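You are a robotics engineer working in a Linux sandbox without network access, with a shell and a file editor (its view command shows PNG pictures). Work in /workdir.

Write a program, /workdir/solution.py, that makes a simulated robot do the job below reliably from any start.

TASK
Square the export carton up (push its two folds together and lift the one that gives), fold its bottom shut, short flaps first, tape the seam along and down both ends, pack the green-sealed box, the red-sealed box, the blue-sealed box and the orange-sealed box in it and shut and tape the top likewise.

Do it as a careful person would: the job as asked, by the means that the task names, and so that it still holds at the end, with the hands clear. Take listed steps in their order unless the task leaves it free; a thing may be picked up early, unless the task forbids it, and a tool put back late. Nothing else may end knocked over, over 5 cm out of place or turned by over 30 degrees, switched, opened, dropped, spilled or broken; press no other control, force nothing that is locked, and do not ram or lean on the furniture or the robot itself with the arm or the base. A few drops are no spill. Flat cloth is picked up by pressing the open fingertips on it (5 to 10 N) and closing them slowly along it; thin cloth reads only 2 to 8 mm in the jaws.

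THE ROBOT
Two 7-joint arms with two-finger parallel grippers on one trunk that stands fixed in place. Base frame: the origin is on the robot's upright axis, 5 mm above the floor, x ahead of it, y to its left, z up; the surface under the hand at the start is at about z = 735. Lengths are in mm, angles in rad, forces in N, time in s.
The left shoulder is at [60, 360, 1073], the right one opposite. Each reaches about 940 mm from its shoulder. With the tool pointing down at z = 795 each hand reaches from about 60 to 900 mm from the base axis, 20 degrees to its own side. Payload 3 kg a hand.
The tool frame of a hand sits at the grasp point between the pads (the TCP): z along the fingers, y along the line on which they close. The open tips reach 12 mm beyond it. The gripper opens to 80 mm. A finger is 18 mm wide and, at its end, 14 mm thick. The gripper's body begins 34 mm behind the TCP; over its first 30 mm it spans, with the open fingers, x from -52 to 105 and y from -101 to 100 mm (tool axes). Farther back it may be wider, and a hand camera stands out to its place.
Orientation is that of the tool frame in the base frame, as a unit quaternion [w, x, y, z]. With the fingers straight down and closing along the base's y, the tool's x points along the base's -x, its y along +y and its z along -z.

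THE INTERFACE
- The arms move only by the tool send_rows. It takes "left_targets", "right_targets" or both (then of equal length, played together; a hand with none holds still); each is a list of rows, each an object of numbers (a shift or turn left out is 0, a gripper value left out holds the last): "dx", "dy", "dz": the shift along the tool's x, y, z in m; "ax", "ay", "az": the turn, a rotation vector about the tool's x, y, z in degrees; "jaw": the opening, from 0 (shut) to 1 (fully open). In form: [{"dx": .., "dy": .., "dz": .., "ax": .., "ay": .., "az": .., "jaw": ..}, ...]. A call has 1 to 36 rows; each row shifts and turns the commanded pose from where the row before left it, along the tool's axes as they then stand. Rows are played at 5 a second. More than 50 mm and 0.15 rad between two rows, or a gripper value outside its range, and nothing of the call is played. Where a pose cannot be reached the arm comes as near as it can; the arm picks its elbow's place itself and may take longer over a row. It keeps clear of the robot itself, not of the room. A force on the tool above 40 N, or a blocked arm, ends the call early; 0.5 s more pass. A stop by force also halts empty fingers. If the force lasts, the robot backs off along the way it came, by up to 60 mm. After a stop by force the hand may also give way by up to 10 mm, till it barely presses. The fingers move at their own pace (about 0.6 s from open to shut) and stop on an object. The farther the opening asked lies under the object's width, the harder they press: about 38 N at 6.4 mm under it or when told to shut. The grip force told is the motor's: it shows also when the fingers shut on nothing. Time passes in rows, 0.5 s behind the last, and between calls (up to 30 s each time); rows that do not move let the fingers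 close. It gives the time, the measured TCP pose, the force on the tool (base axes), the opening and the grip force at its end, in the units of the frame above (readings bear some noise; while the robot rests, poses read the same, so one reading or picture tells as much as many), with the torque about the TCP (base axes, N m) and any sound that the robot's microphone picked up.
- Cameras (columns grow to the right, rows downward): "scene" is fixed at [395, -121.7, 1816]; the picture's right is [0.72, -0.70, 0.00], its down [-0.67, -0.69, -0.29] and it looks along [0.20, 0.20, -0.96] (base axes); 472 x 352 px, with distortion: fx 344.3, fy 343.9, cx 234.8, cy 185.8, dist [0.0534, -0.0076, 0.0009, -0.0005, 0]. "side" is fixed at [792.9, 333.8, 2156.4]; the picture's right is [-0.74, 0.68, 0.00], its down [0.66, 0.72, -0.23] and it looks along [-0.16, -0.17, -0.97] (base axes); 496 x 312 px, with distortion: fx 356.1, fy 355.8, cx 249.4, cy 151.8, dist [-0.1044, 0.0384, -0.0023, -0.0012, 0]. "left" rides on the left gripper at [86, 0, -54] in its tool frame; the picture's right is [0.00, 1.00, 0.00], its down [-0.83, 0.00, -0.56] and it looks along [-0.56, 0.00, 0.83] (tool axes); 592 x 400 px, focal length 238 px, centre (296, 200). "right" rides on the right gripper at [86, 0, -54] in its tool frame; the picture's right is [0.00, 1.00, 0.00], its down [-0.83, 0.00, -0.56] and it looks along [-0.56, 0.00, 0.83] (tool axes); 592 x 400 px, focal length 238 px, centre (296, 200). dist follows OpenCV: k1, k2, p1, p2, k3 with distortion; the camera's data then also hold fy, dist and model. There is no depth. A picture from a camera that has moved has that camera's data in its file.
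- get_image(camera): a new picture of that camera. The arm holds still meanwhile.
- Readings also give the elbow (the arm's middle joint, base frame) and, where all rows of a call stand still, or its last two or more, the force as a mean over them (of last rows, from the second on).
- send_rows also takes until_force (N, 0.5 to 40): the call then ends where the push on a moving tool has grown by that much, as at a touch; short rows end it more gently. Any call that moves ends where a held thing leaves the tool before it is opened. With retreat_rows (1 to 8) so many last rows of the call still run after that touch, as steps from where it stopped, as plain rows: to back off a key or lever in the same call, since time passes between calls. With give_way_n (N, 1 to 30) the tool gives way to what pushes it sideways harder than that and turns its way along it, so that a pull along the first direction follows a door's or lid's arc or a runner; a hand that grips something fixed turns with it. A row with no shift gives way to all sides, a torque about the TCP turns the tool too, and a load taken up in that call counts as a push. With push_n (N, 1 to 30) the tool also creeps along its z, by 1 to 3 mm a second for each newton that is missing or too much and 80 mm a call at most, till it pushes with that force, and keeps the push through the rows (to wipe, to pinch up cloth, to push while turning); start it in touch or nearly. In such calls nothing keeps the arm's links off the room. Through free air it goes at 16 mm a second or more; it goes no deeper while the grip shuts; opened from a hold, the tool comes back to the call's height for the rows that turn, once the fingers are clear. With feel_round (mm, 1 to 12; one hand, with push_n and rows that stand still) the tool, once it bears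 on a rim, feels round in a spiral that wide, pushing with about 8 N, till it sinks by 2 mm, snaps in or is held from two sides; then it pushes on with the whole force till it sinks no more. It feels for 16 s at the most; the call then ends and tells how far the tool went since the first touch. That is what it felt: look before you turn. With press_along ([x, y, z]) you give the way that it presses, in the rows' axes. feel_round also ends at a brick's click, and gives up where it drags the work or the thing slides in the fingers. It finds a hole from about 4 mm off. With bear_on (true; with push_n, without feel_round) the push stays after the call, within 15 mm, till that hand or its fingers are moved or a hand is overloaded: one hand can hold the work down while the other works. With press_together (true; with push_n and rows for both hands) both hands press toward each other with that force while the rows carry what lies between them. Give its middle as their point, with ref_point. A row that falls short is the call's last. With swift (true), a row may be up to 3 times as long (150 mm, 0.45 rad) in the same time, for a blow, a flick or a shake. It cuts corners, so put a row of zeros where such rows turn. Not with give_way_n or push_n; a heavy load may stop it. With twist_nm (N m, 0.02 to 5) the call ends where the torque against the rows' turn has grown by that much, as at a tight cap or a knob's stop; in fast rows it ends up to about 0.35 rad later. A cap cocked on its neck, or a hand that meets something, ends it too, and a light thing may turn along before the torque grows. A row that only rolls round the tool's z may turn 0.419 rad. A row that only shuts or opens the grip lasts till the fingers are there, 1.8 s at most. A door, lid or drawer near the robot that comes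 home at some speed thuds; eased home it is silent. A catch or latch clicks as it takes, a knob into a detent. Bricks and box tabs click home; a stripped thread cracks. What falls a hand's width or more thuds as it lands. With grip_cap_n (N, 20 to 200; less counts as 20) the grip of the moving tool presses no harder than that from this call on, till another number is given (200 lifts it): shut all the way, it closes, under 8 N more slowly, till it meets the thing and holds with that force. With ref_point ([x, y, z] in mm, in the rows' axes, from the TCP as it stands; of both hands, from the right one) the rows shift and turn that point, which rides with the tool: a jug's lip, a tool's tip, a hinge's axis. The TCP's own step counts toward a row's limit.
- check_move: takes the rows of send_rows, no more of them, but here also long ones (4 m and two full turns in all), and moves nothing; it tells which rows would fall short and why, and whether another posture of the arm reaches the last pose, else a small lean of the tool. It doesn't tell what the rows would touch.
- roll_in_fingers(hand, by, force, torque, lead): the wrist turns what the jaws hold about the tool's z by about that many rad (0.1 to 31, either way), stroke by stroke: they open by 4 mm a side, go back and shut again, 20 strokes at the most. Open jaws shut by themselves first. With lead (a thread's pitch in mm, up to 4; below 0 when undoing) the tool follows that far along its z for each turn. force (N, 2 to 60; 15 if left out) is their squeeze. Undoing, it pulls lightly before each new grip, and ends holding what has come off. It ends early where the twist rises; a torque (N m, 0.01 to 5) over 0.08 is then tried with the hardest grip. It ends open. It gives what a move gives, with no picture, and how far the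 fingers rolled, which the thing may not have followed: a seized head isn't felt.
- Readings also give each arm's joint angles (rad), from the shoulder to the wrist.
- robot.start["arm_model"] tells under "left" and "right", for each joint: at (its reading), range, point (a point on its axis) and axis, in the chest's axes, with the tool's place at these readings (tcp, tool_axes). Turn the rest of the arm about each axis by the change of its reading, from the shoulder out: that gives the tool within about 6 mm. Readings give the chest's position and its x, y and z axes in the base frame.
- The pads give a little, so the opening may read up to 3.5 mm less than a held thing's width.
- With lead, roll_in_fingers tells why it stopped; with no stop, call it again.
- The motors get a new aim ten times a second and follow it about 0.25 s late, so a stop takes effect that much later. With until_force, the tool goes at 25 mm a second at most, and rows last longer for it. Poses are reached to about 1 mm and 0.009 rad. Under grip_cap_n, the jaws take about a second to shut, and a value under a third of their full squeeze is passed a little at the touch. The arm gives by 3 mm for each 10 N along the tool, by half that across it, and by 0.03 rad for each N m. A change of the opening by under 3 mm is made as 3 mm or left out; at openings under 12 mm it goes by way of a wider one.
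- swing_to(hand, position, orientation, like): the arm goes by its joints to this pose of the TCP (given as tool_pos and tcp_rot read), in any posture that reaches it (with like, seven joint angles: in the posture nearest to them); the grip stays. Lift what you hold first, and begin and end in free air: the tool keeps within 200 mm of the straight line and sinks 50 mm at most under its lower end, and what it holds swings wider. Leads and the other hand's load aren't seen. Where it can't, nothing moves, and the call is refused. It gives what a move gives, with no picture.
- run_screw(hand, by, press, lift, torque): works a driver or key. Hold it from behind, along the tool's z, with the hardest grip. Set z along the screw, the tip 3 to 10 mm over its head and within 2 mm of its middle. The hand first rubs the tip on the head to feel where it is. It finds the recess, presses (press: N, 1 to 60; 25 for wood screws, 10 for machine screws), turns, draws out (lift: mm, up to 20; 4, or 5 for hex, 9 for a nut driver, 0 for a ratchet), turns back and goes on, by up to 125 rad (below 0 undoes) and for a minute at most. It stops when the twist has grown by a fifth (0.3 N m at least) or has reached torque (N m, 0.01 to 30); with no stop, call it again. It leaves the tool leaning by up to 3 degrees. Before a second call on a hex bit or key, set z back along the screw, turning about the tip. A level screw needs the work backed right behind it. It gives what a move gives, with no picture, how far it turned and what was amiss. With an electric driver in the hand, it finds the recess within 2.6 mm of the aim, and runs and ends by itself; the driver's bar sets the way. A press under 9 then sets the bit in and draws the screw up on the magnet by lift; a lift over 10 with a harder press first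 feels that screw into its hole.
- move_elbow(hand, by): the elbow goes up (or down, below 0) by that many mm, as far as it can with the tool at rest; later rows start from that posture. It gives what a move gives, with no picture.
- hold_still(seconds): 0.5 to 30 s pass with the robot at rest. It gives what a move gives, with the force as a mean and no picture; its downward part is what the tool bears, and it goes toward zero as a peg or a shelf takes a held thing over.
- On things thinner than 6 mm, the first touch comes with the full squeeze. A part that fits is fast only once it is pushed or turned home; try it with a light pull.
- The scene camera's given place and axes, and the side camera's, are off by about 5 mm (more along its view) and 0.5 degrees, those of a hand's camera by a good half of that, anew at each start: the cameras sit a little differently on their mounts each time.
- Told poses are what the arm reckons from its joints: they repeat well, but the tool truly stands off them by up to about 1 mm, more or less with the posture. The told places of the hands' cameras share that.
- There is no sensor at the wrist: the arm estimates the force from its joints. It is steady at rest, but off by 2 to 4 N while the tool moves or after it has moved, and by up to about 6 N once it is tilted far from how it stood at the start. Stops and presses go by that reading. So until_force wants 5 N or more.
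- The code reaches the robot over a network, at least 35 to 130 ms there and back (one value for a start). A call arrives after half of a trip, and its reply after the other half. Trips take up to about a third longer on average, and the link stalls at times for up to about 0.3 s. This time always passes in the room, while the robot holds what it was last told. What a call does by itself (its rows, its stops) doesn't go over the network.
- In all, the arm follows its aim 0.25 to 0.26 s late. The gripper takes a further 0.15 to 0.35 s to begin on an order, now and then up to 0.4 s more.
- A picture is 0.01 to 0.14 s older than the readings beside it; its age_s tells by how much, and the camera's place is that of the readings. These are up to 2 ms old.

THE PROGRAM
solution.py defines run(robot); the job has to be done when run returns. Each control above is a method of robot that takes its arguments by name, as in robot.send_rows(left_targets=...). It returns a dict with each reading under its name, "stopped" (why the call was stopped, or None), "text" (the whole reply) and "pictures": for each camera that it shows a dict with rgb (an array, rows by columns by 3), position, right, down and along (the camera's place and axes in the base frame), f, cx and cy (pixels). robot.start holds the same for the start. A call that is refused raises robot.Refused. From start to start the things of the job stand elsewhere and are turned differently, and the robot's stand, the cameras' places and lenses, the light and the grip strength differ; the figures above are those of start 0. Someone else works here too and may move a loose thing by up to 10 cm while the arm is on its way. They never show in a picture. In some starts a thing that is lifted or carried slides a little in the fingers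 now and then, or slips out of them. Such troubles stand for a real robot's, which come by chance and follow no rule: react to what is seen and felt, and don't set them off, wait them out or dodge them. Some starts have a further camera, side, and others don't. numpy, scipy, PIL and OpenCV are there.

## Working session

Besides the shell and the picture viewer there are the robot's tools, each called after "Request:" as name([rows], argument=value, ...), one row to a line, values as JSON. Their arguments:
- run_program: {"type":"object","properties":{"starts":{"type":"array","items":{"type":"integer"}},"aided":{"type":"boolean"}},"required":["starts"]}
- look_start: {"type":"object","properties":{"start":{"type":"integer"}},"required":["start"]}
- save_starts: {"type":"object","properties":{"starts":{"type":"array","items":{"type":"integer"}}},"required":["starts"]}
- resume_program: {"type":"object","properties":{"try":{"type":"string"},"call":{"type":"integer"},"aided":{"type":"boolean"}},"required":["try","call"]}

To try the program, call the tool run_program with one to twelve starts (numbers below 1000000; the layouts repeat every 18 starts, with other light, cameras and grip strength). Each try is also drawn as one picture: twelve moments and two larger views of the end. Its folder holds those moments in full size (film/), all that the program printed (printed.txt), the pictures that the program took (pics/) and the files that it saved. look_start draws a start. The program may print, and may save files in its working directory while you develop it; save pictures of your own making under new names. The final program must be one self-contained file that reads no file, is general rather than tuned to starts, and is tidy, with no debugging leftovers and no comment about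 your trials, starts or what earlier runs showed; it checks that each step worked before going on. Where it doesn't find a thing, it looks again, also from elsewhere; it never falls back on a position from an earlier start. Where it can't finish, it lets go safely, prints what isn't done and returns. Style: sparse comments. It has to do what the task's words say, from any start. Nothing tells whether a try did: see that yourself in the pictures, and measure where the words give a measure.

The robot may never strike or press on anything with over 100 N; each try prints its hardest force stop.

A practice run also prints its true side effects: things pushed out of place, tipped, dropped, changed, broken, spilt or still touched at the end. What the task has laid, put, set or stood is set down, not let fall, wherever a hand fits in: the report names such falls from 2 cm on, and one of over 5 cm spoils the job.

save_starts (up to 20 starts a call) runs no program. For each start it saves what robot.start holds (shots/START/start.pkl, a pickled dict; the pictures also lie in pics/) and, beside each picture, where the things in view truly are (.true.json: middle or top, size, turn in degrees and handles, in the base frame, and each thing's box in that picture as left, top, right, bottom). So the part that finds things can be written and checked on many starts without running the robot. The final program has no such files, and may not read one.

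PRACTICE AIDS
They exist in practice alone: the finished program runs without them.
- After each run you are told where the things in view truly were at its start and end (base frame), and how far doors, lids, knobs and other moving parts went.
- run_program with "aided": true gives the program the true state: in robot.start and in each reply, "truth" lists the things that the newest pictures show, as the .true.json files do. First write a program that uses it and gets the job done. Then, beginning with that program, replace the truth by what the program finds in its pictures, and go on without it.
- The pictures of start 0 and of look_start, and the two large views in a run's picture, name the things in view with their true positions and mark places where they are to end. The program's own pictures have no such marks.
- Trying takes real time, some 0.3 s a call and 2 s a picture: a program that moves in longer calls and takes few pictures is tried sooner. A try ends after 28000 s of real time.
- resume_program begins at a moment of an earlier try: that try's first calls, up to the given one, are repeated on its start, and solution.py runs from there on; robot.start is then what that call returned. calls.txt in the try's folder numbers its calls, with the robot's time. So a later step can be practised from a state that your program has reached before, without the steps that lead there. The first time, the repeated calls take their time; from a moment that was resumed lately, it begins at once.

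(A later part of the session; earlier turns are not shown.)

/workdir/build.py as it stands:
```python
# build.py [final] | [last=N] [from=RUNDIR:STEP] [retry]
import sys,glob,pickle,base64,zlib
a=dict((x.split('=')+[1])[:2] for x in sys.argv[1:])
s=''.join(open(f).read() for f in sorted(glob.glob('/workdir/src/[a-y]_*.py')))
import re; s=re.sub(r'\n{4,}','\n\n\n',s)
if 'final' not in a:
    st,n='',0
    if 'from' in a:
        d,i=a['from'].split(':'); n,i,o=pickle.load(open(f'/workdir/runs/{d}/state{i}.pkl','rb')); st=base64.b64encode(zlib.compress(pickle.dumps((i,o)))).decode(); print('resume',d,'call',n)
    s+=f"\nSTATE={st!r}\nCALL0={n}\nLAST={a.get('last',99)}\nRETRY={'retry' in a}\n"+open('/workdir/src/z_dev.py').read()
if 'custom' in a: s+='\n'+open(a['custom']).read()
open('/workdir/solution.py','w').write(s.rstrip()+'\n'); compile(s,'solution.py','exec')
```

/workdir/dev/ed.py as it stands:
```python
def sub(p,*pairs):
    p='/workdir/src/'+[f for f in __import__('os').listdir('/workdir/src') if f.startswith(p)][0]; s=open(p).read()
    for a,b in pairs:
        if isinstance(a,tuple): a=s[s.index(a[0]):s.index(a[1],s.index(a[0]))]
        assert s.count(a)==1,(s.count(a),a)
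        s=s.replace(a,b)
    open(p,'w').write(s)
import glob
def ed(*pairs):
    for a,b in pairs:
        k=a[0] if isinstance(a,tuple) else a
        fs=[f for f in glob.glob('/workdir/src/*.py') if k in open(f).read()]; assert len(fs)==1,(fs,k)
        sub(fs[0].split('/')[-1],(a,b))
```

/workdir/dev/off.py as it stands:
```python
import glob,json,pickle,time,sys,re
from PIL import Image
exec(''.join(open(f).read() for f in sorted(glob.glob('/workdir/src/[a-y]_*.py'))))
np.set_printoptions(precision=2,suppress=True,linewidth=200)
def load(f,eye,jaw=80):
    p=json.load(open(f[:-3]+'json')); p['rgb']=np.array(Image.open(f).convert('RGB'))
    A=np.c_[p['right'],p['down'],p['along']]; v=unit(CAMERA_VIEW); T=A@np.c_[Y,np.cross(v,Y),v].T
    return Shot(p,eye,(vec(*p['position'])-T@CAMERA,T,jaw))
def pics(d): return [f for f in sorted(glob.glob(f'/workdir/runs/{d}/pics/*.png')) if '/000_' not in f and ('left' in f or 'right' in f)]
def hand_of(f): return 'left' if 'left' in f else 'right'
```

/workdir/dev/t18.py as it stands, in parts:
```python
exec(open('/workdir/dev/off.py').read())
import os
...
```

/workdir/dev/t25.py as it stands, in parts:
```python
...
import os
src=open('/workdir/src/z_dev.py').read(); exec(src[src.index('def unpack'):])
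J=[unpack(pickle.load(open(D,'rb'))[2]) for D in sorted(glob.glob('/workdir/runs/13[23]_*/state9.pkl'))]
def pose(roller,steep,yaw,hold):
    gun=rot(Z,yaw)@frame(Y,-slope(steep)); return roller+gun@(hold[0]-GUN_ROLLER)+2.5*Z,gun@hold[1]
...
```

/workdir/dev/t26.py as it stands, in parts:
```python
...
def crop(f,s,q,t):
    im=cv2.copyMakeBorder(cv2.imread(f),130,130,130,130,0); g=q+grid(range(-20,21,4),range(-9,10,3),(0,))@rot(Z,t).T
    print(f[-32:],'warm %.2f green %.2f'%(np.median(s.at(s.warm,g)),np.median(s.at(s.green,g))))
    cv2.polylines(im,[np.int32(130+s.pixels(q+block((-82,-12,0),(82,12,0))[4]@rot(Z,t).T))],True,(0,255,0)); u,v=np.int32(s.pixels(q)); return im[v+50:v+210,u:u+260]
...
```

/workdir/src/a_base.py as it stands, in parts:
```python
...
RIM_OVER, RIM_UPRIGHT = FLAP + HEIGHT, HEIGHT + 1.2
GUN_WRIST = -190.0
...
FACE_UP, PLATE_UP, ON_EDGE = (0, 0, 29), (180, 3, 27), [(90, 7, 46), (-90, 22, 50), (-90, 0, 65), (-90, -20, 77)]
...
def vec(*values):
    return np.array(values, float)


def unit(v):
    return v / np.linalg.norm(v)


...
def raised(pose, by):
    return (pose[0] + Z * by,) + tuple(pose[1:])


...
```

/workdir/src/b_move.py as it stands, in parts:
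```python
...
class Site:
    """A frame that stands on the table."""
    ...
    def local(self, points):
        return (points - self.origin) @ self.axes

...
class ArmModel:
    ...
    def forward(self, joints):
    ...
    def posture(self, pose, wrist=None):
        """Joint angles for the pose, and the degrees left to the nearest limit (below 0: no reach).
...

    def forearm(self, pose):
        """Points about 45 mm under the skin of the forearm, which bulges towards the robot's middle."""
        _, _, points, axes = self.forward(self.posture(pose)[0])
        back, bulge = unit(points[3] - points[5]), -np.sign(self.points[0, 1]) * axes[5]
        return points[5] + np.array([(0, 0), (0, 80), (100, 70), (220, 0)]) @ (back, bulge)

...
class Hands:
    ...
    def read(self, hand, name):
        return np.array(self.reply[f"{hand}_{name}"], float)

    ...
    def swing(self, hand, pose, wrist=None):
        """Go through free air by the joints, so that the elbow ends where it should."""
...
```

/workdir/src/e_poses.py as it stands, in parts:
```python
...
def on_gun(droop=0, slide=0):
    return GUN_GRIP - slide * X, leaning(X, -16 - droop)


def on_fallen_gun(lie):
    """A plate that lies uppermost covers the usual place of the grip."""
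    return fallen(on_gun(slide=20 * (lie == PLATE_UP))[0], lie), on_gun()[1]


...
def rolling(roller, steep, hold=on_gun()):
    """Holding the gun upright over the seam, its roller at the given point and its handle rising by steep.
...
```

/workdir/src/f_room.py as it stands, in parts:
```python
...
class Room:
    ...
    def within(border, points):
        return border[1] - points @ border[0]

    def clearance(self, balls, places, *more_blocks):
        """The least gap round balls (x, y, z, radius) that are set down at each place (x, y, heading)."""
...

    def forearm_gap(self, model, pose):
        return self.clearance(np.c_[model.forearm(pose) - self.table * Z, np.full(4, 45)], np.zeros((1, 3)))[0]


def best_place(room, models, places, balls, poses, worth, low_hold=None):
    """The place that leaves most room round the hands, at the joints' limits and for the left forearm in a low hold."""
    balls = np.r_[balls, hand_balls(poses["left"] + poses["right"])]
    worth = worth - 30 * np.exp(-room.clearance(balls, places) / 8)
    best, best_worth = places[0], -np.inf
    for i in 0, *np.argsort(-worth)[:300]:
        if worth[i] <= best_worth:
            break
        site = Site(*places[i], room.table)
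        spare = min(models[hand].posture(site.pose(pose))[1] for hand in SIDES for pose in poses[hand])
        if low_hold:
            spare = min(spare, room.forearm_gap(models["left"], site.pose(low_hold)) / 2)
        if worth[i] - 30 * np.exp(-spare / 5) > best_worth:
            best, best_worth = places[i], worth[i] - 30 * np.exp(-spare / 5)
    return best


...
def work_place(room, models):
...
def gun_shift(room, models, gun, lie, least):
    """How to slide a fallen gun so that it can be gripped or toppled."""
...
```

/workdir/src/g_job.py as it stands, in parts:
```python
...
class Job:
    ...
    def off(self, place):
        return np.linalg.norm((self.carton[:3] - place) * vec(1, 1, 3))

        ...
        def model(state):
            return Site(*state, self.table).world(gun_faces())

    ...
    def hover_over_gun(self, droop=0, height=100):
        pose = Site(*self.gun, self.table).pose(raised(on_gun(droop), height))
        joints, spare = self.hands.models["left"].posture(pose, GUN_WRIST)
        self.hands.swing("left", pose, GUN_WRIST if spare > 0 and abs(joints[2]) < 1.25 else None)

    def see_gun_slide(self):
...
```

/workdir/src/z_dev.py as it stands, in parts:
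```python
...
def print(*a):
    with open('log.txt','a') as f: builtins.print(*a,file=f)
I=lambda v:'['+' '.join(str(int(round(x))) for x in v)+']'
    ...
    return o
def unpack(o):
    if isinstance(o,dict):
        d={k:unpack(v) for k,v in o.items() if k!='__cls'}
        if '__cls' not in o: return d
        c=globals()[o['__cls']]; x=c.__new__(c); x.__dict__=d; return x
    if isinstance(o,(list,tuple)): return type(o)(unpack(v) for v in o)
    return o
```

View /workdir/v/a.png

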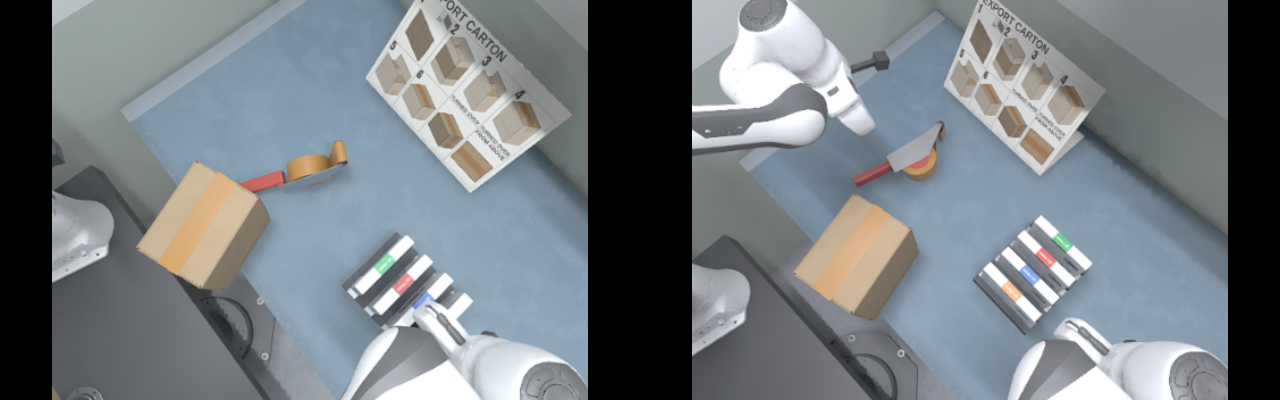

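```bash
cd /workdir && tail -16 runs/137_start216/calls.txt | tr '\n' ';'; echo; tail -75 runs/137_start215/calls.txt | awk '{printf "%s:%s:%s ", $1,int($2),substr($4,1,2)}'; cat > dev/c36.py <<'E'
def custom(job):
    H=job.hands; r=H.robot.get_image(camera='scene'); H.robot.get_image(camera='left'); M=H.models['left']
    q=np.array(r['left_joint angles']); P=M.forward(q)[2]
    print(I(np.degrees(q)),I(r['left_tool_pos']),H.pose('left')[1][:,2],'model',I(np.degrees(M.posture(H.pose('left'))[0])),'wall',I(job.room.within(job.room.wall,P)),'z',I(P[:,2]-job.table))
    print([(t['name'],t['centre'],t.get('yaw'),t.get('tilt')) for t in r['truth'] if 'gun' in t['name'] or 'inside' in t['name']])
E
python3 build.py from=143_start216:9 custom=dev/c36.py
```

```text
949 1856.9 s get_image;950 1864.9 s swing_to;951 1866.6 s send_rows;952 1868.2 s send_rows;953 1876.2 s send_rows;954 1878.9 s send_rows;955 1881.3 s send_rows;956 1886.1 s swing_to;957 1887.8 s send_rows;958 1887.9 s get_image;959 1889.3 s send_rows;960 1890.2 s send_rows;961 1890.3 s get_image;962 1899.1 s swing_to;963 1902.5 s send_rows;964 1906.8 s send_rows;
643:1299:se 644:1301:se 645:1304:se 646:1306:se 647:1309:se 648:1311:se 649:1314:se 650:1317:se 651:1319:se 652:1322:se 653:1324:se 654:1330:se 655:1333:se 656:1334:se 657:1335:se 658:1336:se 659:1336:se 660:1337:se 661:1338:se 662:1339:se 663:1340:se 664:1341:se 665:1342:se 666:1343:se 667:1345:se 668:1346:se 669:1348:se 670:1349:se 671:1351:se 672:1352:se 673:1353:se 674:1354:se 675:1356:se 676:1357:se 677:1361:se 678:1361:se 679:1362:se 680:1363:se 681:1365:se 682:1366:se 683:1366:se 684:1368:se 685:1368:se 686:1369:se 687:1370:se 688:1371:se 689:1372:se 690:1379:se 691:1387:se 692:1395:se 693:1398:se 694:1399:se 695:1403:se 696:1404:se 697:1406:sw 698:1409:sw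 699:1410:se 700:1410:ge 701:1410:ge 702:1413:sw 703:1415:sw 704:1416:sw 705:1417:se 706:1417:ge 707:1417:ge 708:1420:sw 709:1420:se 710:1424:sw 711:1425:se 712:1425:ge 713:1426:sw 714:1427:se 715:1427:ge 716:1435:se 717:1437:sw resume 143_start216 call 226
```

Request:
resume_program(try="137_start216", call=963, aided=true)

```text
start 216: the program ran to its end; ended at 1903 s after 2 calls; force stops 1, the hardest at 40 N; side effects: ship back bottom is still touched; picture: runs/148_start216/film.png
truly, at the start (base frame, mm): green-sealed box middle [736.0, -183.0, 801.0], turned 87.0 degrees; export carton inside top [621.0, 240.0, 812.0], turned -119.0 degrees; red-sealed box middle [678.0, -178.0, 801.0], turned 87.0 degrees; blue-sealed box middle [620.0, -177.0, 801.0], turned 87.0 degrees; orange-sealed box middle [562.0, -172.0, 801.0], turned 87.0 degrees; export carton back bottom flap middle [510.0, 131.0, 744.0], turned to 0.0 degrees (shut 90.0, open 0.0); ribbed foam stand middle [649.0, -178.0, 751.0], turned 87.0 degrees; export carton back wall middle [609.0, 76.0, 744.0], turned to 178.0 degrees (shut 90.0, open 0.0); export carton front bottom flap middle [582.0, 262.0, 735.0], turned to 0.0 degrees (shut 90.0, open 0.0); export carton left bottom flap middle [600.0, 286.0, 742.0], turned to 0.0 degrees (shut 90.0, open 0.0); export carton right wall middle [595.0, 49.0, 738.0], turned to 2.0 degrees (shut 90.0, open 0.0); export carton left wall middle [696.0, 233.0, 742.0], turned to 2.0 degrees (shut 90.0, open 0.0); export carton back top flap middle [709.0, 21.0, 744.0], turned to 0.0 degrees (shut 90.0, open 0.0)
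truly, at the end (base frame, mm): export carton middle [389.0, 56.0, 885.0], turned 12.0 degrees; green-sealed box middle [736.0, -183.0, 801.0], turned 87.0 degrees; export carton inside top [373.0, 131.0, 955.0], turned 12.0 degrees; red-sealed box middle [678.0, -178.0, 801.0], turned 87.0 degrees; blue-sealed box middle [620.0, -177.0, 801.0], turned 87.0 degrees; orange-sealed box middle [562.0, -172.0, 801.0], turned 87.0 degrees; red tape gun middle [642.0, 288.0, 761.0], turned -18.0 degrees; export carton right top flap middle [477.0, 153.0, 775.0], turned to 1.2 degrees (shut 90.0, open 0.0); export carton back top flap middle [358.0, 206.0, 772.0], turned to -0.2 degrees (shut 90.0, open 0.0); export carton right bottom flap middle [441.0, 146.0, 957.0], turned to 90.0 degrees (shut 90.0, open 0.0); export carton back wall middle [358.0, 206.0, 885.0], turned to 90.6 degrees (shut 90.0, open 0.0); export carton back bottom flap middle [367.0, 169.0, 961.0], turned to 90.1 degrees (shut 90.0, open 0.0); export carton front top flap middle [389.0, 56.0, 772.0], turned to 1.4 degrees (shut 90.0, open 0.0); export carton front bottom flap middle [381.0, 93.0, 961.0], turned to 90.3 degrees (shut 90.0, open 0.0); export carton left bottom flap middle [307.0, 116.0, 957.0], turned to 90.0 degrees (shut 90.0, open 0.0); export carton left top flap middle [270.0, 108.0, 776.0], turned to 1.2 degrees (shut 90.0, open 0.0)
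truly, parts that move: export carton back bottom flap turns from 90 (shut) to 0 (open) degrees: 0 at the start, -91.9 to 90.3 on the way, 90.1 at the end; export carton back wall turns from 90 (shut) to 0 (open) degrees: 178 at the start, 45 to 178 on the way, 90.6 at the end; export carton front bottom flap turns from 90 (shut) to 0 (open) degrees: 0 at the start, -91.3 to 90.3 on the way, 90.3 at the end; export carton left bottom flap turns from 90 (shut) to 0 (open) degrees: 0 at the start, 0 to 139.9 on the way, 90 at the end; export carton right wall turns from 90 (shut) to 0 (open) degrees: 2 at the start, 2 to 135 on the way, 89.4 at the end; export carton left wall turns from 90 (shut) to 0 (open) degrees: 2 at the start, 2 to 135 on the way, 89.4 at the end; export carton back top flap turns from 90 (shut) to 0 (open) degrees: 0 at the start, -0.3 to 2.4 on the way, -0.2 at the end; export carton left top flap turns from 90 (shut) to 0 (open) degrees: 0 at the start, 0 to 1.4 on the way, 1.2 at the end
```

```bash
cd /workdir && cat runs/148*/log.txt | cut -c1-300; python3 - <<'E'
from PIL import Image
import glob
im=Image.open(glob.glob('/workdir/runs/148*/film.png')[0]); print(im.size); w,h=im.size; im.crop((0,int(h*0.58),w,h)).save('/workdir/v/a.png')
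E
```

```text
Traceback (most recent call last):
  File "solution.py", line 1838, in run
    try: return custom(job)
                ~~~~~~^^^^^
  File "solution.py", line 1869, in custom
    q=np.array(r['left_joint angles']); P=M.forward(q)[2]
               ~^^^^^^^^^^^^^^^^^^^^^
KeyError: 'left_joint angles'

(1280, 1000)
```

View /workdir/v/a.png

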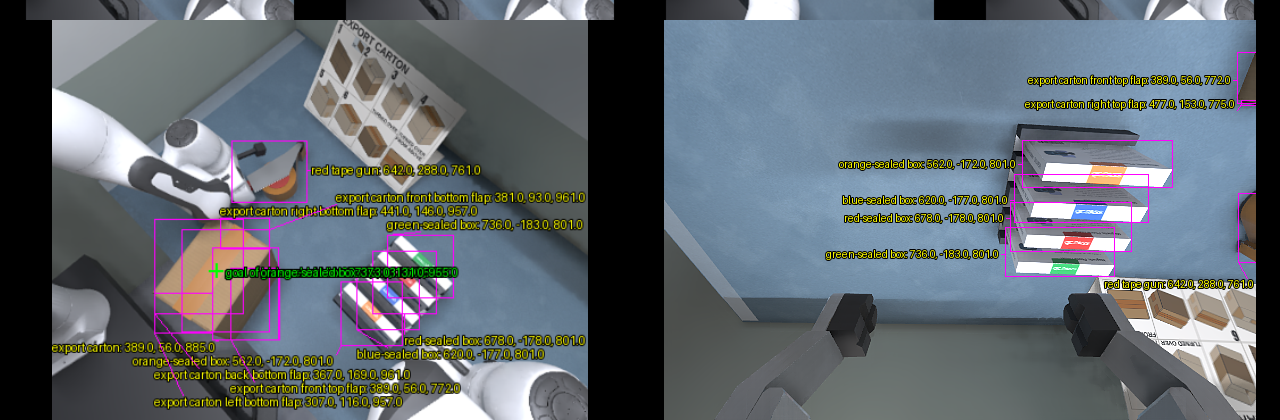

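```bash
cd /workdir && cat > dev/t26.py <<'E'
exec(open('/workdir/dev/off.py').read())
src=open('/workdir/src/z_dev.py').read(); exec(src[src.index('def unpack'):])
j=unpack(pickle.load(open('/workdir/runs/143_start216/state9.pkl','rb'))[2]); room=j['room']; M=j['hands'].models['left']; T=j['table']
site=Site(373,131,12,T); room.blocks[:-1]=[(site,(-110,-80,0),(110,80,RIM_OVER+50))]
gun=vec(642,288,-18)
pose=Site(*gun,T).pose(on_fallen_gun(PLATE_UP))
print('gap',room.forearm_gap(M,pose),'shift',gun_shift(room,j['hands'].models,gun,PLATE_UP,0))
for w in (None,GUN_WRIST):
    q,sp=M.posture(pose,w); _,_,P,A=M.forward(q); back,bulge=unit(P[3]-P[5]),-A[5]
    print(np.degrees(q),sp); print(site.local(P[5]+np.array([(0,0),(0,80),(100,70),(220,0)])@(back,bulge)))
for up in (300,100): q,sp=M.posture(Site(*gun,T).pose(raised(on_gun(),up)),GUN_WRIST); print(np.degrees(q),sp)
E
python3 dev/t26.py; ls runs/148*/pics
```

```text
gap 49.125348053240884 shift [0. 0. 0.]
[  -3.91   33.6     0.    136.22  -33.74   -7.42 -167.54] -23.889149231736262
[[130.28 233.84 193.57]
 [ 77.63 174.13 185.71]
 [ 46.64 186.93 279.22]
 [ 47.62 245.59 397.11]]
[  -7.29   32.98    8.18  136.67   -8.95   -4.6  -190.  ] 19.000106761050912
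[[123.37 199.73 198.86]
 [ 95.55 124.82 202.7 ]
 [ 62.6  148.94 294.17]
 [ 43.23 232.19 401.16]]
[  32.47   -7.64  -24.59  132.92   -0.53   38.28 -190.  ] 19.000106761050912
[  -5.65   16.83   12.63  139.03   -2.13    8.86 -190.  ] 19.000106761050912
1030_scene.json
1030_scene.png
1031_left.json
1031_left.png
```

```bash
cd /workdir && python3 - <<'E'
exec(open('/workdir/dev/ed.py').read())
ed(('''    def forearm(self, pose):''','''    def gun_wrist(self, pose):
        """The last joint's angle for taking the gun, unless that would bring the elbow down."""
        joints, spare = self.posture(pose, GUN_WRIST)
        return GUN_WRIST if spare > 0 and abs(joints[2]) < 1.25 else None

    def forearm(self, pose, wrist=None):'''),
('self.forward(self.posture(pose)[0])','self.forward(self.posture(pose, wrist)[0])'),
('''    def forearm_gap(self, model, pose):
        return self.clearance(np.c_[model.forearm(pose) - self.table * Z, np.full(4, 45)], np.zeros((1, 3)))[0]
''','''    def forearm_gap(self, model, pose, wrist=None):
        return self.clearance(np.c_[model.forearm(pose, wrist) - self.table * Z, np.full(4, 45)], np.zeros((1, 3)))[0]
'''),
('''            spare = min(spare, room.forearm_gap(models["left"], site.pose(low_hold)) / 2)
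''','''            model, hold = models["left"], site.pose(low_hold)
            spare = min(spare, *(room.forearm_gap(model, hold, wrist) / 2 for wrist in {None, model.gun_wrist(hold)}))
'''),
('''        joints, spare = self.hands.models["left"].posture(pose, GUN_WRIST)
        self.hands.swing("left", pose, GUN_WRIST if spare > 0 and abs(joints[2]) < 1.25 else None)
''','''        self.hands.swing("left", pose, self.hands.models["left"].gun_wrist(pose))
'''))
E
cat >> dev/t26.py <<'E'
for D in sorted(glob.glob('/workdir/runs/13[23]_*/state9.pkl')):
    j=unpack(pickle.load(open(D,'rb'))[2]); room=j['room']; M=j['hands'].models['left']; T=j['table']
    w=work_place(room,j['hands'].models); g=j['gun']; pose=Site(*g,T).pose(on_gun())
    f=abs(Site(*w,T).local(M.forearm(pose,M.gun_wrist(pose)))); gap=np.linalg.norm(np.maximum(f-(108,78,230),0),axis=1).min()-45
    sp=min(M.posture(Site(*w,T).pose(rolling(vec(120,0,rim+z),34,on_gun(d))))[1] for rim,z in((RIM_OVER,-12),(RIM_UPRIGHT,-52)) for d in (0,12))
    print(D[18:26],j['work'],w,g.round(),round(gap),round(sp))
E
time python3 dev/t26.py | sed -n '1p;14,$p'
```

```text
gap 49.125348053240884 shift [-30.  60.   0.]
start118 [495. 160. -12.] [465. 160. -16.] [623. 582.  11.] 146 34
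start119 [495. 180. -16.] [480. 180. -12.] [563. 632.  18.] 155 33
start120 [480.  80. -24.] [465.  40. -24.] [658. 576.   6.] 255 10
start121 [495. 200. -20.] [495. 200. -20.] [791. 467.  18.] 22 12
start122 [450.  40. -28.] [450.  40. -28.] [613. 469. -10.] 187 9
start123 [510. 140. -12.] [510. 140. -12.] [761. 441.   3.] 73 19
start124 [450.  40. -28.] [450.  40. -28.] [638. 464.  -7.] 178 8
start65/ [495. 180. -16.] [480. 180. -12.] [564. 632.  18.] 156 33
start125 [465.  60. -28.] [465.  60. -24.] [762. 442.  -3.] 169 13
start126 [480.  80. -24.] [465.  80. -24.] [666. 492.   3.] 155 16
start127 [450.  40. -28.] [450.  40. -28.] [611. 651.  12.] 301 9
start128 [465. 120. -24.] [465. 120. -24.] [574. 515. -12.] 161 20
start129 [465.  60. -28.] [450.  40. -28.] [529. 483.  15.] 128 10
start130 [450.  40. -28.] [450.  40. -28.] [659. 404.  14.] 95 9
start131 [450.  40. -28.] [450.  40. -28.] [703. 478.  20.] 157 9
start132 [510.  40. -12.] [510.  40. -12.] [818. 390.  -1.] 140 13
start133 [450.  40. -32.] [450.  40. -12.] [574. 387.  17.] 63 41
start134 [480.  80. -24.] [450.  40. -28.] [709. 556.   7.] 242 9
real	0m25.172s
user	0m25.103s
sys	0m0.210s
```

```bash
cd /workdir && python3 build.py final && cp solution.py final_v4.py && python3 build.py retry && cat sm.sh
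```

```text
# summary of logs: sm.sh [NNN]
bash /workdir/lg.sh ${1:--} 'Trying|whole|REFUSED|leant|FAILED|DONE|Error|thud|crack|limit|blocked|out of reach|== 4' 230
python3 /workdir/wall.py $1
```

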